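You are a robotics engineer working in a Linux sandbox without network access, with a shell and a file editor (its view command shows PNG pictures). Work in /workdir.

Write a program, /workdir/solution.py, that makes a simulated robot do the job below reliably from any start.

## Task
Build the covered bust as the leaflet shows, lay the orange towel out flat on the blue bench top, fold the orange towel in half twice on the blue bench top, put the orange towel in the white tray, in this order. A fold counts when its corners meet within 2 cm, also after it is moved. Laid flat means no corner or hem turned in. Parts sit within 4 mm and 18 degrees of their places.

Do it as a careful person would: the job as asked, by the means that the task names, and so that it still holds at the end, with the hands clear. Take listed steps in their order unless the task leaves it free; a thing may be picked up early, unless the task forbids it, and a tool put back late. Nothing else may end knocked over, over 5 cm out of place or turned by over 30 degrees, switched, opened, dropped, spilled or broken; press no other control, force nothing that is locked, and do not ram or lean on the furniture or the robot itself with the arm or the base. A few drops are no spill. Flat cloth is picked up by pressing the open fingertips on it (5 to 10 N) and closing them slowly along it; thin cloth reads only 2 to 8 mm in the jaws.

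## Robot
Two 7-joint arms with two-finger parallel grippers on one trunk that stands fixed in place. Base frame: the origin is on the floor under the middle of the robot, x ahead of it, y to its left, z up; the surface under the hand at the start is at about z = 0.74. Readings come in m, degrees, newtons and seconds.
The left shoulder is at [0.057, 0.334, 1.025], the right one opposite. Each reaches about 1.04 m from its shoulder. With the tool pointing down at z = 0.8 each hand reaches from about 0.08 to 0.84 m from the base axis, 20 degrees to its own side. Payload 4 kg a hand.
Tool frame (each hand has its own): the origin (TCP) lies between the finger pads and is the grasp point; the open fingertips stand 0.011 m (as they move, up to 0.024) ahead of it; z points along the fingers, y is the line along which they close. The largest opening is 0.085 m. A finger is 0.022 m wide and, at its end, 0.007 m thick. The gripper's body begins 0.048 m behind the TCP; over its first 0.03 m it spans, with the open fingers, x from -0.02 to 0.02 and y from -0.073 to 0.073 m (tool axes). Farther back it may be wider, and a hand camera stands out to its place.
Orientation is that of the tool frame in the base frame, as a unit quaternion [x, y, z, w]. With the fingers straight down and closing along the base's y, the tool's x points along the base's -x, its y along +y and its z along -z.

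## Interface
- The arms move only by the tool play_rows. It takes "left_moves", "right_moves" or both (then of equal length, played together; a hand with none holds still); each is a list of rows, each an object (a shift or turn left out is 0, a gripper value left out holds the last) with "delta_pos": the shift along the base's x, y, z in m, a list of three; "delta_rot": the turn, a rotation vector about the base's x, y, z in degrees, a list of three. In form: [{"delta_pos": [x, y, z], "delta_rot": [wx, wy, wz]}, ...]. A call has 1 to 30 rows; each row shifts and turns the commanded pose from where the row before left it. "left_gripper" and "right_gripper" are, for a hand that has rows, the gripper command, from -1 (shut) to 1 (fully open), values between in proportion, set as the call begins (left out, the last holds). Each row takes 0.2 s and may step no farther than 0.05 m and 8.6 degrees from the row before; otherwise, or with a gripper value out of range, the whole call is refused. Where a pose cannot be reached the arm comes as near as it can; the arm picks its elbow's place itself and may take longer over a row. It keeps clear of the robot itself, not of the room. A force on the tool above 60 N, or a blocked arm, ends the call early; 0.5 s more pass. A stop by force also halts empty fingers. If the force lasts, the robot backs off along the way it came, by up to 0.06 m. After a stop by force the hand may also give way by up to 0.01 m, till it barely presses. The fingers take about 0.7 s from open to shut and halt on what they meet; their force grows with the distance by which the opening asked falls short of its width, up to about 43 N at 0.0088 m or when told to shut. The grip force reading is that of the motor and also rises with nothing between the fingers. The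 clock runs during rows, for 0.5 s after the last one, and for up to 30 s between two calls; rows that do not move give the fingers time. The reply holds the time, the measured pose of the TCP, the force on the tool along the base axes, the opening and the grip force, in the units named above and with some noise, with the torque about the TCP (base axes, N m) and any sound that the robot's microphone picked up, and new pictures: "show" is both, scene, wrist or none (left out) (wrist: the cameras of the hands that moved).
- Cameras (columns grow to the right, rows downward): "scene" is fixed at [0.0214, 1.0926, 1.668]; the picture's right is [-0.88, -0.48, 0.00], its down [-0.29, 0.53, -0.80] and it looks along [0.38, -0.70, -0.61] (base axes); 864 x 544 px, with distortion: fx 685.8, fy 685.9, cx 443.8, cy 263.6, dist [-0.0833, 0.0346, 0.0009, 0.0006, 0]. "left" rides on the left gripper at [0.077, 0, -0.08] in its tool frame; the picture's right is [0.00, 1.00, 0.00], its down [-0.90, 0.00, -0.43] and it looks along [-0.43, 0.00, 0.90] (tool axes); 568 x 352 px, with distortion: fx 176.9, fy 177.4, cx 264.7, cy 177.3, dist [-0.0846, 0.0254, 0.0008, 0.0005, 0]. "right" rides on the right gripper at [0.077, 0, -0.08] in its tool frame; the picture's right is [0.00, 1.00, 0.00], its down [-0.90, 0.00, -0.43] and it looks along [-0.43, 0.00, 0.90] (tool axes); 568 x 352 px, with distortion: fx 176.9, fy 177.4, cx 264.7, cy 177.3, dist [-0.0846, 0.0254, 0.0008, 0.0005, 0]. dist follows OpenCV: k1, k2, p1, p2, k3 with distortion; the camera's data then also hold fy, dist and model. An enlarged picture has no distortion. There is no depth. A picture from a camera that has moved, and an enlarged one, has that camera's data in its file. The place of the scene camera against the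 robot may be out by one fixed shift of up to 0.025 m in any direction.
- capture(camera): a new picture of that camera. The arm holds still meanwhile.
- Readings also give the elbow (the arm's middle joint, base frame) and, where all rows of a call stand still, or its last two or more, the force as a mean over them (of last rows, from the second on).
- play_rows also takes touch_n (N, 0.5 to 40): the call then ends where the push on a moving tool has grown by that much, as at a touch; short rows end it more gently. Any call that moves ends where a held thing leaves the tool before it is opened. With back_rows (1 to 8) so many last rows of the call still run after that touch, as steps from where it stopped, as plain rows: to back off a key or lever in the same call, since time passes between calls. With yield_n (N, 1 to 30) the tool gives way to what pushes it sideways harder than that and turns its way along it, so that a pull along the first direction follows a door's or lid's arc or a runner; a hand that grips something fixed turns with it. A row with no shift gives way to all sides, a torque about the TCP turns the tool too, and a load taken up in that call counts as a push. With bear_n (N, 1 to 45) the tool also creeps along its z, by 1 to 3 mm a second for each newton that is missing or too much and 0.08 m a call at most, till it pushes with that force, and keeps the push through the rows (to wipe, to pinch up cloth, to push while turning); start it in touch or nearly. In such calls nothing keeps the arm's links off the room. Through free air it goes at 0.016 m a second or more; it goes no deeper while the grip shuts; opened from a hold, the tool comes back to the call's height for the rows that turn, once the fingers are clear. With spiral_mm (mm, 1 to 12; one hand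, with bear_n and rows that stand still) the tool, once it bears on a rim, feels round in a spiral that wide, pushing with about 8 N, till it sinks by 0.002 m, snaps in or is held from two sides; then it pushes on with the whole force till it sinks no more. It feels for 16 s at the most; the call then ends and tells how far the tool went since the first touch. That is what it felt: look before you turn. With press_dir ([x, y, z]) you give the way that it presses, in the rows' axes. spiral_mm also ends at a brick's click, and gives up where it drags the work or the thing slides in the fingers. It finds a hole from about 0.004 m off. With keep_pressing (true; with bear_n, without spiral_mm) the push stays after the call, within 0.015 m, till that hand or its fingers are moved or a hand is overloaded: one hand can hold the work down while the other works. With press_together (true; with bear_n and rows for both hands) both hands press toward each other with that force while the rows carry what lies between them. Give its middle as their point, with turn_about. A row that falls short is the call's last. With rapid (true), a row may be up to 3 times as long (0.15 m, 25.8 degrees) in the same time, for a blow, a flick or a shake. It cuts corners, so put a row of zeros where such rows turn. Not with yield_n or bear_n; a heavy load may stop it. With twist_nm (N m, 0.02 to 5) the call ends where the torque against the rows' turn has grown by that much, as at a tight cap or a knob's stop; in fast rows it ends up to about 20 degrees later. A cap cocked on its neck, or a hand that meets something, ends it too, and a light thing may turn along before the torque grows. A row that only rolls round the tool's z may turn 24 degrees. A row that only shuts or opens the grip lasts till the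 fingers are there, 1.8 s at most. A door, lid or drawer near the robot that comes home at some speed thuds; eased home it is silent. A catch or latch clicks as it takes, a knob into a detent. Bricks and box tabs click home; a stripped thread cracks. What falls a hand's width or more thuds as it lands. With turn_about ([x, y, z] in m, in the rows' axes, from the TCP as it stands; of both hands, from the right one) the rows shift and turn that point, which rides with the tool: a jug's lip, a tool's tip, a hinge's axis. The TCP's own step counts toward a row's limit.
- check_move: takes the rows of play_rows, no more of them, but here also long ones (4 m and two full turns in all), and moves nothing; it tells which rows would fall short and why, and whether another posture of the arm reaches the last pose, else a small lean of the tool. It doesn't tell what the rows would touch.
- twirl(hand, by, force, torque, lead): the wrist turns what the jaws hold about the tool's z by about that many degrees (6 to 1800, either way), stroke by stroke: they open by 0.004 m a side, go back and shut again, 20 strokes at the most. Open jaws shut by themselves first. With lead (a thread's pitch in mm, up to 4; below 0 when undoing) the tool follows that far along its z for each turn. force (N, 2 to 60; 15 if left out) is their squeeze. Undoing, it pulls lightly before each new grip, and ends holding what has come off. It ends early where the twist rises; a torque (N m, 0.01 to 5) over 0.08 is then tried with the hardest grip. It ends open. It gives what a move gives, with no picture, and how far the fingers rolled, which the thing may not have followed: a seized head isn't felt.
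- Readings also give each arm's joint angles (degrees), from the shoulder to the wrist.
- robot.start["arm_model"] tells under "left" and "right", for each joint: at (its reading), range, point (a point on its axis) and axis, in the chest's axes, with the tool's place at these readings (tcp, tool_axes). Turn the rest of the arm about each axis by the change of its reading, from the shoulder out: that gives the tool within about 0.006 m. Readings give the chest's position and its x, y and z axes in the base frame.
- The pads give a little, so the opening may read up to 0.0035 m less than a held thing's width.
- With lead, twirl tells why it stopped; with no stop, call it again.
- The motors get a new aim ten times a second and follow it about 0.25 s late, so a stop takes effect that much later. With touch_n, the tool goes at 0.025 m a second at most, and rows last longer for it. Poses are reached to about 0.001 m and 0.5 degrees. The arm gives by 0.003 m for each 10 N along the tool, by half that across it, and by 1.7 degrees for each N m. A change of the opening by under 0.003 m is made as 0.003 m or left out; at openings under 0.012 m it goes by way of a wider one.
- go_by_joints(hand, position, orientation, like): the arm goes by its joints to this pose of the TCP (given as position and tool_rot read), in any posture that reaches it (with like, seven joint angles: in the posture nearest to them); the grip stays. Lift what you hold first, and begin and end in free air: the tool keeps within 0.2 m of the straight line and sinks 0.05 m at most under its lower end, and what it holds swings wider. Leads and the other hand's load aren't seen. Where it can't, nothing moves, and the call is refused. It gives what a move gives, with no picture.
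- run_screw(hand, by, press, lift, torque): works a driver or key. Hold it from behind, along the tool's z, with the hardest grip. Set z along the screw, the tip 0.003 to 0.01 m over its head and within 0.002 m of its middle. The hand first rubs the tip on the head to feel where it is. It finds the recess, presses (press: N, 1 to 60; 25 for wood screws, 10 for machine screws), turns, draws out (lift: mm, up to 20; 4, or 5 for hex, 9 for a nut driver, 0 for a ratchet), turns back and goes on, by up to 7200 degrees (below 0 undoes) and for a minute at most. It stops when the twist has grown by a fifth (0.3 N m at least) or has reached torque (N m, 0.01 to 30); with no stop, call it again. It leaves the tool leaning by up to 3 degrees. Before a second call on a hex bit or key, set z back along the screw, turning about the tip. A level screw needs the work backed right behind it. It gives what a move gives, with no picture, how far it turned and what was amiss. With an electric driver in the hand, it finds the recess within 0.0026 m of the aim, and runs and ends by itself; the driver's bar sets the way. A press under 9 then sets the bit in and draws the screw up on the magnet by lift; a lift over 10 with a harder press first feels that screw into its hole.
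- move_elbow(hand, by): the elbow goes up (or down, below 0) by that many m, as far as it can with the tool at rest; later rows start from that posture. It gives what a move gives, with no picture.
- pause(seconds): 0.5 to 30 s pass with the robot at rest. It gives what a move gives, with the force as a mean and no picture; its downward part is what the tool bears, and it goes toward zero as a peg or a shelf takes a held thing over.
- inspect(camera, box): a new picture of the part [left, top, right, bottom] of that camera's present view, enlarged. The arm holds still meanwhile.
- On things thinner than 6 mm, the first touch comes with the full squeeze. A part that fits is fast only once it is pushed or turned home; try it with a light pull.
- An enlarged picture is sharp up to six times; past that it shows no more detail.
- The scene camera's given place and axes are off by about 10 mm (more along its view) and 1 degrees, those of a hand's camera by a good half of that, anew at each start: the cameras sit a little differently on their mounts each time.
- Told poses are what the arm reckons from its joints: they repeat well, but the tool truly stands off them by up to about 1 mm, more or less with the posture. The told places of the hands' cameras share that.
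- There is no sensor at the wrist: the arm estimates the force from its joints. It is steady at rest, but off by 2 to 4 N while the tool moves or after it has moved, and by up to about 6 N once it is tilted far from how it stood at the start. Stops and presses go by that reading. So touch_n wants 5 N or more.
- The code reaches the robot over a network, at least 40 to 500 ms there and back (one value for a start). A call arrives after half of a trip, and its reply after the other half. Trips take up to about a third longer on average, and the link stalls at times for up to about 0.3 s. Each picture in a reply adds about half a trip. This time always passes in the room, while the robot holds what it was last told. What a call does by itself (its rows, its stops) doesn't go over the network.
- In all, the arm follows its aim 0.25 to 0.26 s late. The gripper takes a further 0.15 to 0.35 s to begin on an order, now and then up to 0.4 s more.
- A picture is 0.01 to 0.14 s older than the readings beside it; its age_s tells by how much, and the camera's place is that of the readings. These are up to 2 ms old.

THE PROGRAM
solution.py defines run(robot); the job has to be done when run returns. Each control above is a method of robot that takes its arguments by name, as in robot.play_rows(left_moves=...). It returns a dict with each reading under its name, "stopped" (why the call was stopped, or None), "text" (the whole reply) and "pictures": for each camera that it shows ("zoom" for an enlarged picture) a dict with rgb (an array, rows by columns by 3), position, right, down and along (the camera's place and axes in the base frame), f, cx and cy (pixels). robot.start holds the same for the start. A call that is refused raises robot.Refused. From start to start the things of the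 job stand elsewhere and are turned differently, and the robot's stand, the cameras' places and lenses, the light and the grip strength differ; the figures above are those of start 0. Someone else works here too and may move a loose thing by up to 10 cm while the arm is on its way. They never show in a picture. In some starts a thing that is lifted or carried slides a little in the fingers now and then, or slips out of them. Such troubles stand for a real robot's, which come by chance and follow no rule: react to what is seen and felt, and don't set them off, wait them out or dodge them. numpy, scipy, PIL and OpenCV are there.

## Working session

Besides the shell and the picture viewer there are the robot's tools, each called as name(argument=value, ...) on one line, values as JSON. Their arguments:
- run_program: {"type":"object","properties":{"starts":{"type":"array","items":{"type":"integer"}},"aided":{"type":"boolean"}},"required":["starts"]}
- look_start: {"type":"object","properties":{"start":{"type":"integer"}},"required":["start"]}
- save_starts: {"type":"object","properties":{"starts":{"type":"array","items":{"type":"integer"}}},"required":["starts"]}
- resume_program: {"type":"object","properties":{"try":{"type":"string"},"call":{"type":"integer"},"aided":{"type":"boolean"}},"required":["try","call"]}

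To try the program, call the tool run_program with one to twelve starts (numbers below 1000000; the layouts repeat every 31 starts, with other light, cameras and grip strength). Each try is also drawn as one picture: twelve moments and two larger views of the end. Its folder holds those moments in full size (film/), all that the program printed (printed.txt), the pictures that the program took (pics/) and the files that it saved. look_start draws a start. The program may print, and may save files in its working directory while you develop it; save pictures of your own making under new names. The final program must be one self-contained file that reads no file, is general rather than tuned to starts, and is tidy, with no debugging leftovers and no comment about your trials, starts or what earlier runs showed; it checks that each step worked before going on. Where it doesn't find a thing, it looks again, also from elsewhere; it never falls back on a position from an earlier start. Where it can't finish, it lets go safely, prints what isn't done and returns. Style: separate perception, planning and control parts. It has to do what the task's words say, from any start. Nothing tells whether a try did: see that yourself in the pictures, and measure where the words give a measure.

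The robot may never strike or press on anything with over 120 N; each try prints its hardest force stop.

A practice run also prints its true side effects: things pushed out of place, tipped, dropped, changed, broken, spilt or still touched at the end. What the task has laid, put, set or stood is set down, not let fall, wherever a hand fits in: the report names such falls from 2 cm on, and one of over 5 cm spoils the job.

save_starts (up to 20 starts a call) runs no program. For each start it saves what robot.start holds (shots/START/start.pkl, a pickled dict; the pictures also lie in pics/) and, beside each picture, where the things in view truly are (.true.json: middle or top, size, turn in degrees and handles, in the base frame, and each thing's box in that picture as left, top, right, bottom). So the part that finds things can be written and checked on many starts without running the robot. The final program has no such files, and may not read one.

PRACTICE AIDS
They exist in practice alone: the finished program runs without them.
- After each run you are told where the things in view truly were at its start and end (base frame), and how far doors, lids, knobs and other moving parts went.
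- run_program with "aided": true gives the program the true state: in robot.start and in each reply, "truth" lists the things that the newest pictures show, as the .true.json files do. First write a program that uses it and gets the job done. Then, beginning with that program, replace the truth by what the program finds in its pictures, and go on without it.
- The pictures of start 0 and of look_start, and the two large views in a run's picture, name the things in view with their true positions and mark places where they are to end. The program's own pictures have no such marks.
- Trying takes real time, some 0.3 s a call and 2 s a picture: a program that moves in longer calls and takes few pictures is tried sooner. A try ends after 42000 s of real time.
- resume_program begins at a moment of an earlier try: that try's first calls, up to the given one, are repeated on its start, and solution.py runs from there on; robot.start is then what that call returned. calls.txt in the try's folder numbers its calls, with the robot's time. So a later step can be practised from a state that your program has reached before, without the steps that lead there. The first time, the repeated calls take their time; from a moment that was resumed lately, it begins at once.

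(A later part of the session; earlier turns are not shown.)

```bash
cd /workdir; cat src/45_cloth_plan.py src/50_control.py src/80_run.py
```

```text
# ======================================================================================
# Planning: pinches of the towel and the paths that lay it
# ======================================================================================

PINCH_OPENING = 0.038
PINCH_DEPTH = 0.035
PINCH_INSET = 0.013
HEM_MARGIN = 0.05
STROKE = 0.045
SHUT_FINGERTIP = 0.0238
LEANS = [np.zeros(2)] + [lean * direction(angle) for lean in range(6, 37, 6) for angle in range(0, 360, 30)]
# spot: where the fingers meet; inward: from the edge into the cloth, where only the outer finger is to move, else zero
Pinch = namedtuple("Pinch", "spot inward opening", defaults=(np.zeros(2), PINCH_OPENING))
# front: the x of the bench's front edge; middle: the y about which the towel is laid; columns: what stands round it
Site = namedtuple("Site", "front middle columns")


def find_site(front, columns):
    """The strip of the bench, from its front edge on, that has room for the open towel and suits both arms best.

    Tall things are given a wider berth than low ones.
    """
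    beside = columns[columns[:, 0] - columns[:, 2] < front + TOWEL_WIDTH + 0.02]
    middles = np.arange(-0.3, 0.2, 0.005)
    gaps = np.abs(middles[:, None] - beside[:, 1]) - beside[:, 2] - TOWEL_LENGTH / 2 - 0.2 * (beside[:, 3] - BENCH_Z)
    middle = middles[np.argmax(np.minimum(gaps.min(axis=1, initial=1.0), 0.04) - 0.1 * np.abs(middles))]
    return Site(front, middle, columns + np.outer(np.where(columns[:, 3] > BENCH_Z + 0.1, 0.008, 0.002), [0, 0, 1, 1]))


def fingertips_at(spot, attitude, height=0.0):
    """The waypoint that puts the lowest edge of the fingertips at that spot and height."""
    along = tool_rotation(attitude).apply(UP)
    return at_height(spot, height + 0.011 * np.linalg.norm(along[:2])) - along * SHUT_FINGERTIP, attitude


def raised(waypoint, by):
    return waypoint[0] + by * UP, waypoint[1]


def shifted(waypoint, by):
    return waypoint[0] + np.r_[by, 0], waypoint[1]


def hand_over(hand, spot, height, yaw, site, lean=(0.0, 0.0)):
    """The waypoint with the fingertips there, leaned further if a tall neighbour or the arm's length asks for it."""
    azimuth = heading(spot - SHOULDER[hand][:2])
    yaw = azimuth + SIDE[hand] * np.clip(SIDE[hand] * (yaw - azimuth), 20, 305)
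    tall = site.columns[site.columns[:, 3] > BENCH_Z + 0.1]
    options = []
    for extra in LEANS:
        attitude = leaned_to_reach(hand, *fingertips_at(spot, np.r_[yaw, lean + extra], height))[1]
        waypoint = fingertips_at(spot, attitude, height)
        lacking = max(0.012 - clearance(waypoint, hand_balls(PINCH_OPENING), tall), 0)
        options.append((lacking + 0.0002 * np.linalg.norm(attitude[1:] - lean), waypoint))
        if min(cost for cost, _ in options) <= 0.0002 * np.linalg.norm(extra) or len(options) == 1 and not lacking:
            break
    return min(options, key=lambda option: option[0])[1]


def workable(paths, site, opening=PINCH_OPENING, gap=0.004):
    """Whether the paths {hand: waypoints} are within reach and clear of the things round the site."""
    return all(all(reachable(hand, *waypoint) for waypoint in path)
               and all(clearance(waypoint, hand_balls(opening), site.columns) > gap
                       for leg in zip(path, path[1:]) for waypoint in between(*leg, 4))
               for hand, path in paths.items())


def open_fingers(pinch, waypoint):
    """Where the hand comes down for the pinch that ends at the waypoint."""
    return shifted(waypoint, -pinch.inward * pinch.opening / 2)


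def approaches(holds):
    """Paths from high above down to where the open fingers are about to touch; holds are {hand: (pinch, waypoint)}."""
    return {hand: [leaned_to_reach(hand, *raised(open_fingers(*hold), by)) for by in (0.24, 0.11, 0.04, 0.007)]
            for hand, hold in holds.items()}


def pinch_waypoints(hand, pinch, site):
    """The ways (cost, waypoint) in which the hand can make the pinch with both fingertips level."""
    for turn, pitch in product((90, -90), range(-40, 41, 8)):
        yaw = heading(pinch.inward) + turn
        waypoint = fingertips_at(pinch.spot, unwound(hand, at_height(pinch.spot, 0), np.r_[yaw, pitch * direction(yaw)]))
        start = open_fingers(pinch, waypoint)
        if workable({hand: [start, raised(start, 0.05), raised(waypoint, 0.002)]}, site, pinch.opening):
            yield abs(pitch) / 8, waypoint


def corner_pinch(corner, hem=None):
    """A pinch across the corner's tip, or else square to that one of its hems."""
    if hem is None:
        inward = unit(corner.hems.sum(axis=0))
        return Pinch(corner.tip + (PINCH_DEPTH + 0.008) * inward, inward)
    along, other = corner.hems[hem], corner.hems[1 - hem]
    inward = unit(other - (other @ along) * along)
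    return Pinch(corner.tip + PINCH_INSET * along + PINCH_DEPTH * other, inward)


def on_the_bench(pinch, site):
    return min(pinch.spot[0], pinch.spot[0] - pinch.opening * pinch.inward[0]) > site.front + 0.007


def hem_pinches(cloth):
    """Pairs of pinches (worth, pinches, short) on what may be one hem: at both its corners, or at one and farther along."""
    for one, two in combinations(cloth.corners, 2):
        length, line = np.linalg.norm(two.tip - one.tip), unit(two.tip - one.tip)
        hems = np.argmax(one.hems @ line), np.argmin(two.hems @ line)
        askew = np.degrees(np.arccos(np.clip([one.hems[hems[0]] @ line, -two.hems[hems[1]] @ line], -1, 1)))
        short = hems[0] == one.striped, hems[1] == two.striped
        full = TOWEL_WIDTH if short[0] else TOWEL_LENGTH
        worth = (np.sqrt(one.score * two.score) * np.exp(-(askew @ askew) / 50 ** 2)
                 * np.interp(length / full, [0.5, 0.7, 0.9, 1.04, 1.1], [0, 0.6, 1, 1, 0])
                 * (0.1 if short[0] != short[1] else 0.7 if short[0] else 1) * (1 if hems[0] != hems[1] else 0.5))
        yield worth, [corner_pinch(one, hems[0]), corner_pinch(two, hems[1])], any(short)
    for corner, hem in product(cloth.corners, (0, 1)):
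        points = cloth.hem_from(corner, hem)
        length = np.linalg.norm(points[-1] - corner.tip)
        if length > 0.14:
            first = corner_pinch(corner, hem)
            inward = turned(unit(points[-1] - points[-6]), 90)
            inward *= np.sign(inward @ first.inward)
            worth = corner.score * np.interp(length, [0.14, 0.25], [0.28, 0.38])
            yield worth, [first, Pinch(points[-3] + PINCH_DEPTH * inward, inward)], hem == corner.striped


def long_side_pinches(cloth):
    """Pairs of pinches (worth, pinches, short) at the ends of the near and the far side of a towel that lies open."""
    for side, inward in ((0, cloth.box.axes[0]), (2, -cloth.box.axes[0])):
        gaps, points = cloth.shortfall(side), np.linspace(*cloth.box.corners[side:side + 2], 25)
        ends = np.argmin(gaps[:3] + [0, 0.007, 0.014]), 24 - np.argmin(gaps[:-4:-1] + [0, 0.007, 0.014])
        along = unit(points[-1] - points[0])
        tips = [cloth.outline[np.linalg.norm(cloth.outline - points[end], axis=1).argmin()] for end in ends]
        yield (1 - 8 * (gaps[0] + gaps[-1]),
               [Pinch(tip + way * PINCH_INSET * along + PINCH_DEPTH * inward, inward) for tip, way in zip(tips, (1, -1))], False)


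def gap_between(waypoints):
    """The least gap between the two hands."""
    balls = hand_balls(PINCH_OPENING)
    left, right = (position + tool_rotation(attitude).apply(balls[:, :3]) for position, attitude in waypoints)
    return (np.linalg.norm(left[:, None] - right, axis=2) - balls[:, 3] - balls[:, 3:]).min()


def hoisting_paths(holds, site):
    """Paths that take two pinches up and side by side, with the pads facing the robot."""
    left, right = (holds[hand][0].spot for hand in SIDE)
    span, swing = np.linalg.norm(left - right), wrap(90 - heading(left - right))
    start, end = (left + right) / 2, np.array([site.front + 0.1, site.middle])
    paths = {hand: [] for hand in SIDE}
    for (hand, side), share in product(SIDE.items(), np.linspace(0, 1, 5)):
        pinch, (_, attitude) = holds[hand]
        turn = swing + wrap(-heading(pinch.inward) - swing, 180)
        spot = start + share * (end - start) + side * span / 2 * direction(90 - (1 - share) * swing)
        paths[hand].append(hand_over(hand, spot, 0.08 + 0.24 * share, attitude[0] + share * turn, site, (1 - share) * attitude[1:]))
    return paths


def two_hand_holds(pinches, site):
    """Holds of two pinches and the hoisting paths on from them, the handiest first."""
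    options = []
    for order in (pinches, pinches[::-1]):
        crossing = abs(wrap(heading(order[0].spot - order[1].spot) - 90))
        for ways in product(*(pinch_waypoints(hand, pinch, site) for hand, pinch in zip(SIDE, order))):
            gap = gap_between([waypoint for _, waypoint in ways])
            if crossing < 115 and gap > 0.012:
                holds = {hand: (pinch, waypoint) for hand, pinch, (_, waypoint) in zip(SIDE, order, ways)}
                options.append((sum(cost for cost, _ in ways) + crossing / 30 - 50 * min(gap, 0.06), holds))
    for _, holds in sorted(options, key=lambda option: option[0]):
        paths = hoisting_paths(holds, site)
        if workable(paths, site) and min(map(gap_between, zip(*paths.values()))) > 0.012:
            yield holds, paths


def paths_across_front(site, span, yaws, course, skew=0.0):
    """Paths of the two hands side by side through a course of (distance from the front edge, height)."""
    return {hand: [hand_over(hand, [site.front + ahead, site.middle] + side * span / 2 * direction(90 + skew),
                             height, yaws[hand] + skew, site) for ahead, height in course] for hand, side in SIDE.items()}


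def forward_paths(site, span, yaws):
    """Paths that lay a hanging sheet by drawing it up over the bench's front edge."""
    beyond = site.columns[np.abs(site.columns[:, 1] - site.middle) < span / 2 + 0.02]
    end = min(HEM_MARGIN + TOWEL_WIDTH - PINCH_DEPTH, beyond[:, 0].min(initial=2.0) - site.front - 0.04)
    for back, aside in product((0, 0.015), (0, 0.015, 0.03)):
        course = [(-0.045, 0.28), (-0.045, 0.09), (0.035, 0.04), (0.14, 0.03), (end - back - 0.03, 0.02), (end - back, 0.005)]
        paths = paths_across_front(site._replace(middle=site.middle - aside), span, yaws, course)
        if workable(paths, site):
            break
    return paths


def sideways_paths(site, span, yaws, inward):
    """Paths (and their way along y) that swing a hanging sheet round and lay it across the bench, the best first."""
    x = site.front + HEM_MARGIN + PINCH_INSET + max(span, 0.2) / 2
    course = [(0.5, -0.08, 0.37), (0.9, -0.17, 0.37), (1, -0.18, 0.33), (1, -0.11, 0.27), (1, 0, 0.16), (1, 0.12, 0.03), (1, 0.165, 0.005)]
    options = sorted(product((90, -90, 65, -65), (1, -1), (15, 30, 40)),
                     key=lambda option: option[2] - abs(option[0]) + option[1] * (20 * turned(inward, option[0])[1] - 3))
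    for swing, way, lean in options:
        paths = {hand: [hand_over(hand, [x, site.middle + way * ahead] + side * span / 2 * direction(90 + share * swing),
                                  height, yaws[hand] + share * swing, site, (0, -side * share * lean))
                        for share, ahead, height in course] for hand, side in SIDE.items()}
        if workable(paths, site):
            yield paths, way


def trailing_path(hand, start, middle, site):
    """The path that hangs the towel from one pinch and then lays it across the bench toward the hand's own side."""
    yaw, x = SIDE[hand] * 180, site.front + 0.14
    end = site.middle + (0.27 if hand == "left" else -0.16)
    above = [(middle + start[0][:2]) / 2, (middle + [x, site.middle]) / 2]
    return [raised(start, 0.1), hand_over(hand, above[0], 0.22, (2 * start[1][0] + yaw) / 3, site),
            hand_over(hand, above[1], 0.4, (start[1][0] + 2 * yaw) / 3, site),
            *(hand_over(hand, np.array([x, end - SIDE[hand] * back]), height, yaw, site)
              for back, height in ((0.43, 0.45), (0.42, 0.4), (0.35, 0.32), (0.2, 0.16), (0.07, 0.03), (0, 0.005)))]


def lone_pinches(cloth, deeper):
    """Pinches (worth, pinch) by which to hang the towel from one hand; those at its own corners are worth most."""
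    pinches = [(corner.score, corner_pinch(corner)) for corner in cloth.corners]
    for point in cloth.outline[::40]:
        inward = unit(cloth.middle - point)
        pinches.append((np.linalg.norm(cloth.middle - point) - 0.3, Pinch(point + PINCH_DEPTH * inward, inward)))
    return [(worth, Pinch(spot + 1.3 * deeper * inward, inward, opening + deeper)) for worth, (spot, inward, opening) in pinches]


def one_hand_holds(pinches, site):
    """Holds of one hand for those pinches, the best first."""
    options = []
    for (worth, pinch), hand in product(pinches, SIDE):
        for cost, waypoint in pinch_waypoints(hand, pinch, site):
            trails = SIDE[hand] * turned(pinch.inward, SIDE[hand] * 180 - waypoint[1][0])[1] < 0
            options.append((cost - 10 * worth - 2 * trails, {hand: (pinch, waypoint)}))
    return [holds for _, holds in sorted(options, key=lambda option: option[0])]


def smoothing_drag(cloth, site, suspect, tried):
    """A drag of the open towel away from its worst side, which unrolls what is turned under there; or None.

    Returns that side and, for each hand, the waypoint at which it presses and its shift. The suspect side goes first.
    """
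    corners, axes, sides = cloth.box
    lacking = np.maximum([TOWEL_WIDTH, TOWEL_LENGTH] - sides, 0)
    missing = {side: cloth.shortfall(side).max() + lacking[side % 2] for side in {0, 1, 2, 3} - tried}
    for side in sorted(missing, key=lambda side: 0.003 * (side % 2) - 0.008 * (side == suspect) - missing[side]):
        way, leading = axes[side % 2] * (1 if side < 2 else -1), corners[[side - 2, side - 1]]
        aims = dict(zip(SIDE, leading[np.argsort(-leading[:, 1])]))
        if side % 2:
            aims = {"left" if way[1] > 0 else "right": leading.mean(axis=0)}
        for length in np.arange(np.clip(2 * missing[side], 0.035, 0.07), 0.02, -0.01) if missing[side] > 0.008 else ():
            drags = {}
            for hand, aim in aims.items():
                aim = aim + [max(site.front + 0.017 - aim[0] - length * way[0], 0), 0]
                waypoint = hand_over(hand, cloth.nearest_inside(aim, 0.014), 0, SIDE[hand] * 90, site)
                drags[hand] = waypoint, length * way + 0.004 * SIDE[hand] * axes[1]
            if workable({hand: [start, shifted(start, by)] for hand, (start, by) in drags.items()}, site, 0.012, 0.008):
                return side, drags
    return None


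# ======================================================================================
# Planning: the folds and the way into the tray
# ======================================================================================
# Several layers are taken together by their faces, with a nearly level hand, where they overhang the bench's edge.
< truncated lines 264-316 >
...de in SIDE.items()}
    hang = paths_across_front(site, span, yaws, [(-0.045, 0.16), (-0.045, 0.05), (0.02, 0.025)])
    lay = paths_across_front(site, span, yaws, [(0.111 - OVERHANG, 0.02), (0.136 - OVERHANG, 0.008)], skew)
    holds, paths = {}, {}
    for hand, side in SIDE.items():
        spot = ends[hand] - side * inset * along + 0.002 * turned(along, 90)  # the upper half lies inside the bend
        holds[hand] = Pinch(spot, opening=0.04), hand_over(hand, spot, 0, heading(along) - 90 + yaws[hand], site)
        paths[hand] = [raised(holds[hand][1], 0.16), *hang[hand], *lay[hand]]
    return holds, paths


def second_fold(strip, held, site):
    """The right hand's slants at the start and end of the turn of the strip's left half, and both hands' paths.

    The left hand is at the held waypoint, on the first crease; the right takes the open corner. Each turns half round.
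    """
    left_end, right_end = strip.near_corners()
    along = unit(left_end - right_end)
    ahead = turned(along, -90)

    def mirrored(spot):
        return spot - (2 * spot - left_end - right_end) @ along * along

    start = Slant(np.array([site.front - 0.013, left_end[1] - 0.008]), 30, 90, 72)
    end = Slant(mirrored(start.spot) - 0.01 * along + 0.002 * ahead, 2 * heading(ahead) - start.bearing, -90, 75)
    crease = held[0][:2] + SHUT_FINGERTIP * tool_rotation(held[1]).apply(UP)[:2]
    paths = {hand: [] for hand in SIDE}
    # share of the way, share of the turn, height, and how far the left hand leans toward its camera
    for share, turn, height, pitch in ((0.08, 0.12, 0.031, 5), (0.25, 0.32, 0.074, 15), (0.45, 0.5, 0.09, 23), (0.6, 0.65, 0.068, 25),
                                       (0.75, 0.79, 0.045, 25), (0.92, 0.95, 0.02, 14), (1, 1, 0.01, 8)):
        slant = Slant(*(first + share * (last - first) for first, last in zip(start, end)))
        paths["right"].append(pad_at(slant._replace(roll=90 - 180 * turn), height + 0.003))
        spot = crease + share * (mirrored(crease) - crease) - (0.002 * share + 0.005 * np.sin(np.pi * share)) * ahead
        yaw = held[1][0] + 178 * turn
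        paths["left"].append(hand_over("left", spot, height + 0.006, yaw, site, pitch * direction(yaw)))
    return start, end, paths


def slide_to(packet, goal, turn, site):
    """The right hand's press on the middle of the folded towel, and its shift and turn from there."""
    middle = packet.box.corners.mean(axis=0)
    return hand_over("right", middle, -0.002, -90 - turn, site), goal - middle, turn


def slide_to_edge(packet, crease, site):
    """The next slide toward having the folded towel's second crease overhang the bench's edge; None if it does.

    The towel is turned well inside the edge.
    """
    middle, turn = packet.box.corners.mean(axis=0), wrap(180 - heading(packet.axis_near(crease)))
    if 0.02 < site.front - packet.nearest_x(middle[1]) < 0.04 and abs(middle[1] - LEVEL_Y) < 0.015 and abs(turn) < 10:
        return None
    ahead = 0.13 if abs(turn) > 12 else TOWEL_LENGTH / 4 - OVERHANG - 0.004
    return slide_to(packet, np.array([site.front + ahead, LEVEL_Y]), turn, site)


def low_viewpoint(spot):
    """The right hand's waypoint for a low view of the spot, toward the robot's left."""
    return viewpoint(at_height(spot, 0), [-270, 0, 45], 0.3, 12)


def stowing(packet, tray, site):
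    """The right hand's slant where it takes the folded towel by its crease, and its path from there into the tray.

    The towel is hung up, turned half round, let down in front of the bench, and drawn up over its edge and the tray's near rim.
    """
    start = Slant(np.array([site.front - 0.011, packet.tips[:2, 1].mean()]), heading(packet.box.axes[0]), -90, 72)
    end, edge = Slant(tray[:2], tray[2], -270, 0), (site.front - tray[0]) / direction(tray[2])[0]
    rise = [pad_at(start._replace(spot=start.spot + [ahead, 0], lean=lean), height)
            for ahead, lean, height in ((0.008, 55, 0.06), (0.03, 25, 0.14), (0.01, 0, 0.215))]
    lay = [pad_at(backed_off(end, -ahead), height) for ahead, height in
           ((edge - 0.05, 0.215), (edge - 0.045, 0.085), (-0.08, 0.07), (0.03, 0.03), (0.06, 0.011))]
    return start, rise + lay

# ======================================================================================
# Control
# ======================================================================================

FULL_OPENING = 0.085
HOME = {hand: (np.array([0.38, side * 0.33, 1.09]), np.array([side * 90.0, 0, 0])) for hand, side in SIDE.items()}
DOWN = [0, 0, -1]
EASY_POSTURE = [0, 10, 0, 95, 0, 75, 75]


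def gripper_command(opening):
    return float(np.clip(2 * opening / FULL_OPENING - 1, -1, 1))


class Arms:
    """Moves the two hands along waypoints (position, attitude) and keeps their latest readings."""

    def __init__(self, robot):
        self.robot = robot
        self.reading = robot.start
        self.lens = {hand: robot.start["pictures"][hand] for hand in SIDE}
        self.mount = {hand: np.zeros(6) for hand in SIDE}
        self.bench_tone = {hand: np.zeros(3) for hand in SIDE}
        self.yaw = {hand: heading(self.position(hand) - SHOULDER[hand])
                    + side * (165 - self.reading[hand + "_joint angles"][6]) for hand, side in SIDE.items()}

    def position(self, hand):
        return np.array(self.reading[hand + "_position"])

    def rotation(self, hand):
        return Rotation.from_quat(self.reading[hand + "_tool_rot"])

    def attitude(self, hand):
        return tool_attitude(self.rotation(hand), self.yaw[hand])

    def waypoint(self, hand):
        return self.position(hand), self.attitude(hand)

    def width(self, hand):
        return self.reading[hand + "_width"]

    def force(self, hand):
        return np.array(self.reading[hand + "_force"])

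    def _rows(self, paths, step, turn):
        """Rows that take the hands through their waypoints together, and where they end."""
        now = {hand: self.waypoint(hand) for hand in paths}
        rows = {hand: [] for hand in paths}
        for waypoints in zip(*paths.values()):
            goal = {hand: (now[hand][0] if position is None else np.array(position, float),
                           now[hand][1] if attitude is None else np.r_[attitude, 0.0, 0.0][:3])
                    for hand, (position, attitude) in zip(paths, waypoints)}
            count = max(1, *(int(np.ceil(max(np.linalg.norm(goal[hand][0] - now[hand][0]) / step,
                                             np.linalg.norm(goal[hand][1] - now[hand][1]) / turn)))
                             for hand in paths))
            for hand in paths:
                attitudes = np.linspace(now[hand][1], goal[hand][1], count + 1)
                for before, after in zip(attitudes, attitudes[1:]):
                    change = tool_rotation(after) * tool_rotation(before).inv()
                    rows[hand].append({"delta_pos": ((goal[hand][0] - now[hand][0]) / count).tolist(),
                                       "delta_rot": change.as_rotvec(degrees=True).tolist()})
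            now = goal
        return rows, now

    def follow(self, paths, step=0.045, turn=8.0, opening=None, rest=0, **options):
        """Play paths {hand: waypoints}; None in a waypoint keeps that part. True if all got to their ends."""
        rows, ends = self._rows(paths, step, turn)
        for hand in paths:
            rows[hand] += [{"delta_pos": [0, 0, 0]}] * rest
            if opening is not None:
                options[hand + "_gripper"] = gripper_command(opening)
        chunk = 20 if any(abs(ends[hand][1][0] - self.yaw[hand]) > 150 for hand in paths) else 30
        for first in range(0, len(rows[hand]), chunk):
            moves = {hand + "_moves": rows[hand][first:first + chunk] for hand in paths}
            self.reading = self.robot.play_rows(**moves, **options)
            for hand in paths:
                self.yaw[hand] = self.attitude(hand)[0]
            if self.reading["stopped"]:
                return False
            if "out of reach" in self.reading["text"]:
                break
        return all(np.linalg.norm(self.position(hand) - position) < 0.012
                   and np.linalg.norm(self.attitude(hand) - attitude) < 5 for hand, (position, attitude) in ends.items())

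    def go(self, hand, position=None, attitude=None, **options):
        return self.follow({hand: [(position, attitude)]}, **options)

    def shift(self, hand, by, **options):
        return self.go(hand, self.position(hand) + by, **options)

    def grip(self, hands, opening, rest=1, **options):
        """Set the opening with the hands at rest."""
        for hand in hands:
            options[hand + "_moves"] = [{"delta_pos": [0, 0, 0]}] * rest
            options[hand + "_gripper"] = gripper_command(opening)
        self.reading = self.robot.play_rows(**options)

    def pinch(self, pinches):
        """Press the open fingertips down and gather the cloth for the pinches {hand: pinch}, which are of one kind."""
        opening, press, steps = next(iter(pinches.values())).opening, 7, 4
        self.grip(pinches, opening, rest=5, bear_n=press, press_dir=DOWN)
        for step in range(1, steps + 1):
            orders = {hand + "_gripper": gripper_command(opening * (1 - step / steps)) for hand in pinches}
            for hand, pinch in pinches.items():
                orders[hand + "_moves"] = [{"delta_pos": [*(pinch.inward * opening / 2 / steps).tolist(), 0]}, {"delta_pos": [0, 0, 0]}]
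            self.reading = self.robot.play_rows(**orders, bear_n=press, press_dir=DOWN)

    def unpinch(self, hands, opening):
        """Open the fingers with a light press, which spreads again what they had gathered."""
        for share in np.linspace(0, 1, 4):
            self.grip(hands, share * opening, rest=2 + (share == 0), bear_n=4, press_dir=DOWN)
        self.follow({hand: [raised(self.waypoint(hand), 0.07)] for hand in hands}, step=0.015)

    def drag(self, slides, opening, press):
        """Press the fingertips on the cloth, slide it by {hand: (shift, turn)}, and rise."""
        self.grip(slides, opening, rest=4, bear_n=press, press_dir=DOWN)
        rows = int(np.clip(max(max(abs(turn) / 4, np.linalg.norm(shift) / 0.01) for shift, turn in slides.values()), 10, 30))
        orders = {hand + "_moves": [{"delta_pos": [*(shift / rows).tolist(), 0], "delta_rot": [0, 0, turn / rows]}] * rows
                  for hand, (shift, turn) in slides.items()}
        self.reading = self.robot.play_rows(**orders, bear_n=press, press_dir=DOWN)
        self.follow({hand: [raised(self.waypoint(hand), 0.05)] for hand in slides}, step=0.02)

    def tension(self):
        """Twice the pull of what the hands hold between them."""
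        return (self.force("right") - self.force("left")) @ unit(self.position("left") - self.position("right"))

    def can_follow(self, paths):
        rows, _ = self._rows(paths, 0.2, 40)
        try:
            text = self.robot.check_move(**{hand + "_moves": rows[hand] for hand in paths})["text"]
        except self.robot.Refused:
            return False
        return "short" not in text

    def set_down(self):
        """Lower whatever the hands hold until it bears on something, and open them."""
        hands = [hand for hand in SIDE if self.width(hand) > 0.0008 and self.reading[hand + "_finger_force"] > 10]
        if hands:
            self.follow({hand: [(at_height(self.position(hand), 0.03), None)] for hand in hands}, step=0.005, touch_n=7)
            self.grip(hands, FULL_OPENING, rest=4)

    def make_way(self, paths):
        """Take the hand that has no path up and aside, well away from the other one's."""
        for hand in SIDE.keys() - paths.keys():
            side, (home, attitude) = SIDE[hand], HOME[hand]
            beyond = max(0, *(side * (position - home)[1] + 0.22 for path in paths.values() for position, _ in path))
            self.follow({hand: [raised(self.waypoint(hand), 0.06 * (self.position(hand)[2] < home[2] - 0.05)),
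                                (home + min(beyond, 0.22) * np.array([-0.5, side, 0]), attitude)]})

    def go_home(self):
        """Raise both hands and draw them in, and undo any awkward posture of the arms."""
        self.follow({hand: [(np.r_[self.position(hand)[:2], max(self.position(hand)[2], 1.0)], None),
                            (HOME[hand][0], [self.yaw[hand]])] for hand in SIDE})
        for hand, (position, attitude) in HOME.items():
            try:
                self.reading = self.robot.go_by_joints(hand=hand, position=position.tolist(), like=EASY_POSTURE,
                                                       orientation=tool_rotation(attitude).as_quat().tolist())
                self.yaw[hand] = attitude[0]
            except self.robot.Refused:
                self.go(hand, position, attitude)

    def look(self, hand, target, radius):
        """An enlarged view of the hand's camera that takes in that radius round the target."""
        lens, rotation = self.lens[hand], self.rotation(hand)
        local = (rotation.inv().apply(target - self.position(hand)) - CAMERA_PLACE) @ CAMERA_AXES
        flat = local[:2] / local[2]
        flat *= 1 + lens["dist"][0] * (flat @ flat) + lens["dist"][1] * (flat @ flat) ** 2
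        size = np.array(lens["rgb"].shape[1::-1])
        half = np.clip(radius * lens["f"] / local[2], size[1] / 12, size[1] / 2)
        middle = np.clip(flat * lens["f"] + [lens["cx"], lens["cy"]], half, size - half)
        return self._enlarge(hand, np.r_[middle - half, middle + half])

    def look_around(self, hand):
        """Four overlapping views that take in what the hand's camera sees clear of the fingers."""
        return [self._enlarge(hand, np.array([left, top, left + 216, top + 134]))
                for top in (0, 100) for left in (70, 244)]

    def _enlarge(self, hand, box):
        reply = self.robot.inspect(camera=hand, box=np.round(box).astype(int).tolist())
        return View(reply["pictures"]["zoom"], self.mount[hand], self.bench_tone[hand])


# ======================================================================================
# Job: the whole of it
# ======================================================================================


def run(robot):
    arms = Arms(robot)
    place = Workplace(arms)
    bust = Bust(place)
    to_do = ["build the covered bust", "lay the towel flat, fold it twice and put it in the tray"]
    try:
        place.survey()
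        bust.build()
        to_do.pop(0)
        arms.go_home()
        Towel(place).fold_and_stow()
        to_do.pop(0)
        arms.go_home()
        if not bust.covered():
            to_do.append("keep the bust covered")
            raise Trouble("the cover no longer shows on the stand")
        print("The covered bust is built, and the folded towel lies in the tray.")
    except (Trouble, robot.Refused) as trouble:
        print(f"Not done: {'; '.join(to_do)} ({trouble}).")
        arms.set_down()
    arms.go_home()
```

```bash
cd /workdir; sed -n 260,320p src/45_cloth_plan.py; cat src/30_cloth.py
```

```text
# ======================================================================================
# Planning: the folds and the way into the tray
# ======================================================================================
# Several layers are taken together by their faces, with a nearly level hand, where they overhang the bench's edge.

OVERHANG = 0.024  # more than this droops
EDGE_OPENING = 0.06
LEVEL_Y = -0.063  # where the right hand can point straight ahead, with its wrist between the shoulder and the mast
TWO_LAYERS, FOUR_LAYERS = 0.0019, 0.0036  # the least that they read in the jaws
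# spot: of the fingertips; bearing: where the fingers point; roll: of the hand about that; lean: from the vertical
Slant = namedtuple("Slant", "spot bearing roll lean")


def pad_at(slant, height, opening=0.0):
    """The right hand's waypoint that has the tip of its lower finger at that height.

    The hand is steeper where its wrist would come near the mast or the shoulder, and pitched forward where the arm is too short.
    """
    reach = np.interp(opening, [0, 0.02, 0.04, 0.06, 0.085], [SHUT_FINGERTIP, 0.0232, 0.0215, 0.018, 0.011])
    lean, pitch = slant.lean, 0
    for _ in range(40):
        attitude = np.r_[slant.bearing + slant.roll, lean * direction(slant.bearing) + [pitch, 0]]
        _, across, along = tool_rotation(attitude).as_matrix().T
        position = at_height(slant.spot, height) - reach * along + np.sign(across[2]) * across * opening / 2
        wrist = shoulder_to_wrist("right", position, attitude)
        lean -= np.linalg.norm((SHOULDER["right"] + wrist)[:2] - MAST) < 0.105 or np.linalg.norm(wrist) < 0.262
        pitch += np.linalg.norm(wrist) > 0.7
    return position, attitude


def backed_off(slant, by):
    return slant._replace(spot=slant.spot - by * direction(slant.bearing))


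def edge_approaches(slant):
    """The open right hand's paths from above, down in front of the overhanging cloth and in under it."""
    descent = [pad_at(slant._replace(spot=slant.spot + [-back, 0.005]), height, EDGE_OPENING)
               for back, height in ((0.02, 0.14), (0.035, 0.012), (0.018, -0.026), (-0.004, -0.026))]
    upright = at_height([slant.spot[0] + 0.04, -0.12], 0.25), np.array([-90.0, 0, 0])
    halfway = [pad_at(slant._replace(spot=slant.spot - [0.02, aside], lean=40), 0.2, EDGE_OPENING) for aside in (0.05, 0.12)]
    return [[via] + descent for via in (upright, *halfway)]


def folding_site(site, tray):
    """The site moved left, to where the level right hand is clear of its own shoulder and of the tray."""
    return site._replace(middle=max(0.04, -1.0 if tray is None else tray[1] + 0.35))


def first_fold(cloth, site):
    """The holds at the ends of the towel's middle line, and the paths that hang both halves and draw them onto the bench.

    They end askew, with only the near left corner beyond the bench's edge.
    """
    corners, _ = cloth.quadrilateral
    ends = {"left": corners[[0, 3]].mean(axis=0), "right": corners[[1, 2]].mean(axis=0)}
    along, inset, skew = unit(ends["left"] - ends["right"]), 0.0105, 7
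    span, yaws = np.linalg.norm(ends["left"] - ends["right"]) - 2 * inset, {hand: 90 * side for hand, side in SIDE.items()}
    hang = paths_across_front(site, span, yaws, [(-0.045, 0.16), (-0.045, 0.05), (0.02, 0.025)])
    lay = paths_across_front(site, span, yaws, [(0.111 - OVERHANG, 0.02), (0.136 - OVERHANG, 0.008)], skew)
    holds, paths = {}, {}
    for hand, side in SIDE.items():
# ======================================================================================
# Perception: the towel
# ======================================================================================

TOWEL_WIDTH, TOWEL_LENGTH = 0.274, 0.375  # the stripes run beside the short hems
STRIPES = np.repeat(np.float32([0, 1, 0, 1, 0]), [12, 18, 13, 18, 12])  # their lightness, each half millimetre across
STRIPES_INSET = 0.0415  # from the hem to the middle of the pair
# hems: the directions of the two edges that leave the tip; striped: which of them has the stripes beside it;
# score: how much it looks like one of the towel's own corners rather than the end of a fold
Corner = namedtuple("Corner", "tip hems striped score")
Box = namedtuple("Box", "corners axes sides")  # corners: near left, near right, far right, far left


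class Cloth:
    """The towel's outline and stripes, as a view from above shows them."""

    def __init__(self, view, near, height=0.002):
        self.view, self.height = view, height
        self.grid = grid = Grid(near[:2] - 0.35, near[:2] + 0.35, 0.001)
        orange, stripes = (grid.draw(view, view.shows(material, 1), height) for material in ("cloth", "stripe"))
        body = cv2.morphologyEx(orange, cv2.MORPH_OPEN, grid.disc(0.008))
        orange &= cv2.dilate(cv2.morphologyEx(body, cv2.MORPH_CLOSE, grid.disc(0.045)), grid.disc(0.01))
        banded = orange | stripes & cv2.morphologyEx(orange, cv2.MORPH_CLOSE, grid.disc(0.09))
        patches = contours_of(cv2.medianBlur(cv2.morphologyEx(banded, cv2.MORPH_CLOSE, disc(5)), 3))
        patch = max(patches, key=cv2.contourArea, default=np.zeros((1, 1, 2), np.int32))
        self.mask = cv2.fillPoly(np.zeros_like(orange), [patch], 1)
        self.stripes = self.mask & stripes
        self.outline = grid.outline(patch)
        self.area = self.mask.sum() * grid.cell ** 2
        self.middle = grid.spots(self.mask).mean(axis=0)
        in_sight = cv2.erode(grid.draw(view, np.ones(view.rgb.shape[:2], np.uint8), height), disc(9), borderValue=0)
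        self.whole = bool(grid.sample(in_sight, self.outline).all())

    def edge(self, index, way, start, end):
        """The outline's points between those distances from one of its points, going that way round."""
        points = self.outline[(index + way * np.arange(int(2 * end / self.grid.cell))) % len(self.outline)]
        far = np.maximum.accumulate(np.linalg.norm(points - points[0], axis=1))
        return points[(far >= min(start, far[-1])) & (far <= end)]

    @cached_property
    def corners(self):
        """The points of the outline, the likest to one of the towel's own corners first."""
        ahead, behind = (np.roll(self.outline, steps, axis=0) for steps in (-18, 18))
        bulge = np.linalg.norm((ahead + behind) / 2 - self.outline, axis=1) * self.grid.sample(self.mask, (ahead + behind) / 2)
        peaks = np.nonzero((bulge > 0.007) & (bulge == maximum_filter1d(bulge, 31, mode="wrap")))[0]
        peaks = peaks[np.diff(peaks, prepend=-9) > 8]
        return sorted(map(self.corner_at, peaks), key=lambda corner: -corner.score)

    def corner_at(self, index):
        tip = self.outline[index]
        edges = [self.edge(index, way, 0.004, 0.026) for way in (1, -1)]
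        hems = np.array([unit(edge[len(edge) // 2:].mean(axis=0) - edge[:len(edge) // 2 + 1].mean(axis=0)) for edge in edges])
        bend = np.degrees(np.arccos(np.clip(hems[0] @ hems[1], -1, 1)))
        blunt = 0.0
        if 30 < bend < 150:
            reach = np.linalg.solve(np.c_[hems[0], -hems[1]], edges[1].mean(axis=0) - edges[0].mean(axis=0))[0]
            blunt = np.linalg.norm(edges[0].mean(axis=0) + reach * hems[0] - tip)

        def striped(along, inside):
            spots = np.array(list(product(np.linspace(*along, 12), np.linspace(*inside, 12))))
            return [self.grid.sample(self.stripes, tip + spots @ order).mean() for order in (hems, hems[::-1])]

        crossing = striped((0.022, 0.05), (0.004, 0.022))
        score = (np.exp(-((bend - 90) / 35) ** 2 - (blunt / 0.008) ** 2) * min(max(crossing) / 0.35 + 0.05, 1)
                 * (1 - min(crossing)) ** 2 * (1 - striped((0.002, 0.018), (0.002, 0.018))[0]) ** 4)
        return Corner(tip, hems, int(np.argmin(crossing)), float(score))

    def hem_from(self, corner, hem):
        """The outline from the corner on for as long as it runs smoothly, and so still is that hem."""
        index = np.linalg.norm(self.outline - corner.tip, axis=1).argmin()
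        points = self.edge(index, 1 - 2 * hem, 0, TOWEL_WIDTH)[::6]
        ways = np.array([heading(b - a) for a, b in zip(points, points[3:])]) - heading(corner.hems[hem])
        kinks = (np.abs(wrap(ways[3:] - ways[:-3])) > 28) | (np.abs(wrap(ways[3:])) > 45)
        return points[:np.argmax(np.r_[kinks, True]) + 4]

    @cached_property
    def box(self):
        """The least rectangle round the outline, with its axes (about along x and y) and its sides along them."""
        middle, _, angle = cv2.minAreaRect(self.outline.astype(np.float32))
        axes = turned(np.eye(2), wrap(angle, 90))
        sides = np.ptp(self.outline @ axes.T, axis=0)
        return Box(middle + np.array([[-1, 1], [-1, -1], [1, -1], [1, 1]]) * sides / 2 @ axes, axes, sides)

    def shortfall(self, side):
        """How far the outline stays inside that side of its box (near, right, far, left), along the side."""
        return cKDTree(self.outline).query(np.linspace(*self.box.corners[[side, (side + 1) % 4]], 25))[0]

    @cached_property
    def tips(self):
        """The points of the outline that are nearest to the corners of its box."""
        return self.outline[cKDTree(self.outline).query(self.box.corners)[1]]

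    def nearest_x(self, y):
        """How near to the robot the outline comes at that y."""
        return self.outline[np.abs(self.outline[:, 1] - y) < 0.008, 0].min(initial=1.0)

    def nearest_inside(self, spot, inset):
        """The point nearest to the spot that lies so far inside the outline."""
        spots = self.grid.spots(cv2.distanceTransform(self.mask, cv2.DIST_L2, 5) * self.grid.cell >= inset)
        return spots[np.linalg.norm(spots - spot, axis=1).argmin()]

    @cached_property
    def quadrilateral(self):
        """The four corners in which the outline's straightened sides meet, and how far the outline is off them."""
        corners = self.box.corners
        for _ in range(3):
            gaps = np.array([distance_to_segment(self.outline, a, b) for a, b in zip(corners, np.roll(corners, -1, axis=0))])
            sides = [self.outline[gaps.argmin(axis=0) == side].astype(np.float32) for side in range(4)]
            if min(map(len, sides)) < 20:
                return corners, np.inf
            lines = [cv2.fitLine(side, cv2.DIST_L1, 0, 1e-4, 1e-4).reshape(2, 2) for side in sides]
            corners = np.array([a[1] + a[0] * np.linalg.lstsq(np.c_[a[0], -b[0]], b[1] - a[1], rcond=None)[0][0]
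                                for a, b in zip(lines[-1:] + lines[:-1], lines)])
        return corners, max(gaps.min(axis=0).max(), cKDTree(self.outline).query(corners)[0].max())

    def near_corners(self):
        """The left and right end of the near side as they would lie if level: where its line meets the hems farther in."""
        left, right = self.quadrilateral[0][:2]
        along = unit(left - right)
        ahead, aside = ((self.outline - right) @ np.c_[turned(along, -90), along]).T
        aside = aside[np.abs(ahead - 0.045) < 0.012]
        return right + np.outer([aside.max(), aside.min()], along)

    def lies_flat(self):
        """Whether the outline is the whole towel's rectangle, with its long side across the bench."""
        corners, off = self.quadrilateral
        sides = np.linalg.norm(corners - np.roll(corners, 1, axis=0), axis=1)
        return self.whole and off < 0.012 and np.abs(sides - [TOWEL_WIDTH, TOWEL_LENGTH] * 2).max() < 0.008

    def lies_open(self):
        """Whether the towel lies across the bench with no more than a hem or a corner turned in."""
        return self.area > 0.84 * TOWEL_WIDTH * TOWEL_LENGTH and np.abs(self.box.sides - [TOWEL_WIDTH, TOWEL_LENGTH]).max() < 0.05

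    def axis_near(self, way):
        return max(np.r_[self.box.axes, -self.box.axes], key=lambda axis: axis @ way)

    def overhang(self, end, side):
        """How far the lower layers stand out from the top layer's corner, toward that striped end and that open side.

        The top layer's stripes run to its corner; where they step aside, they are those of a lower layer.
        """
        axes = np.array([self.axis_near(end), self.axis_near(side)])
        outline = (self.outline - self.middle) @ axes.T
        along, across = outline[:, 0].max() + np.arange(-0.1, 0, 0.0005), np.arange(0, 0.1, 0.001)
        green = self.view.sample(self.middle + np.dstack(np.meshgrid(along, across)) @ axes, self.height)[..., 1]
        match = cv2.matchTemplate(green, STRIPES[None], cv2.TM_CCOEFF)
        course, strength = along[match.argmax(axis=1) + len(STRIPES) // 2], match.max(axis=1)
        steps = np.abs(course[4:] - course[:-4]) > 0.0022
        last = np.argmax(np.r_[steps | (strength[2:-2] < 0.5 * strength[0]), True]) + 2
        corner = np.array([course[max(last - 5, 0)] + STRIPES_INSET, across[last]])
        return outline[(outline > corner - 0.07).all(axis=1)].max(axis=0, initial=0) - corner

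    def span(self, way, aside):
        """How far the outline reaches along that way, on the line that runs so far to the left of its middle."""
        along, across = ((self.outline - self.middle) @ np.c_[way, turned(way, 90)]).T
        along = along[np.abs(across - aside) < 0.018]
        return np.ptp(along) if len(along) else 0.0

    def lies_halved(self):
        """Whether the towel lies across the bench, doubled toward the robot, with the upper corners on the lower ones."""
        ahead, left = self.box.axes
        return (self.whole and abs(self.span(left, 0.04) - TOWEL_LENGTH - 0.003) < 0.011
                and all(abs(self.span(ahead, aside) - TOWEL_WIDTH / 2) < 0.01 for aside in (-0.13, 0, 0.06))
                and all(self.overhang(end, -ahead).max() < 0.008 for end in (left, -left)))

    def lies_quartered(self, creases):
        """Whether the towel lies folded twice, with its creases on those two sides and its four corners together."""
        side, end = (-self.axis_near(way) for way in creases)
        toward_end = np.sign(turned(side, 90) @ end)
        return (self.whole and all(abs(self.span(end, aside) - TOWEL_LENGTH / 2) < 0.009 for aside in (-0.04, 0.04))
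                and -0.011 < self.span(side, 0.065 * toward_end) - TOWEL_WIDTH / 2 < 0.006
                and abs(self.span(side, -0.06 * toward_end) - TOWEL_WIDTH / 2) < 0.018
                and self.overhang(end, side).max() < 0.0105)

    def corner_height(self, creases, view):
        """How high the folded towel's corners stand, by how much farther off a low view over its first crease shows them."""
        side, end = (-self.axis_near(way) for way in creases)
        near, far = (((outline - view.origin[:2]) @ side)[(outline - self.middle) @ end > 0.04].max(initial=0.1)
                     for outline in (self.outline, Cloth(view, self.middle, self.height).outline))
        return (view.origin[2] - BENCH_Z - self.height) * (1 - near / far)

    def still_at(self, view, spot):
        """Whether a later view shows the towel round that spot as this one did."""
        spots = spot + np.array(list(product(np.linspace(-0.035, 0.035, 15), repeat=2)))
        orange, bare = (self.grid.sample(self.grid.draw(view, mask, 0.004), spots)
                        for mask in (view.shows("cloth"), view.shows("bench") & (view.tone[..., 2] > -0.6)))
        changed = np.where(self.grid.sample(self.mask, spots), bare, orange)
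        return changed.mean() < 0.2


def distance_to_segment(points, start, end):
    shares = np.clip((points - start) @ (end - start) / max((end - start) @ (end - start), 1e-12), 0, 1)
    return np.linalg.norm(points - start - shares[:, None] * (end - start), axis=1)
```

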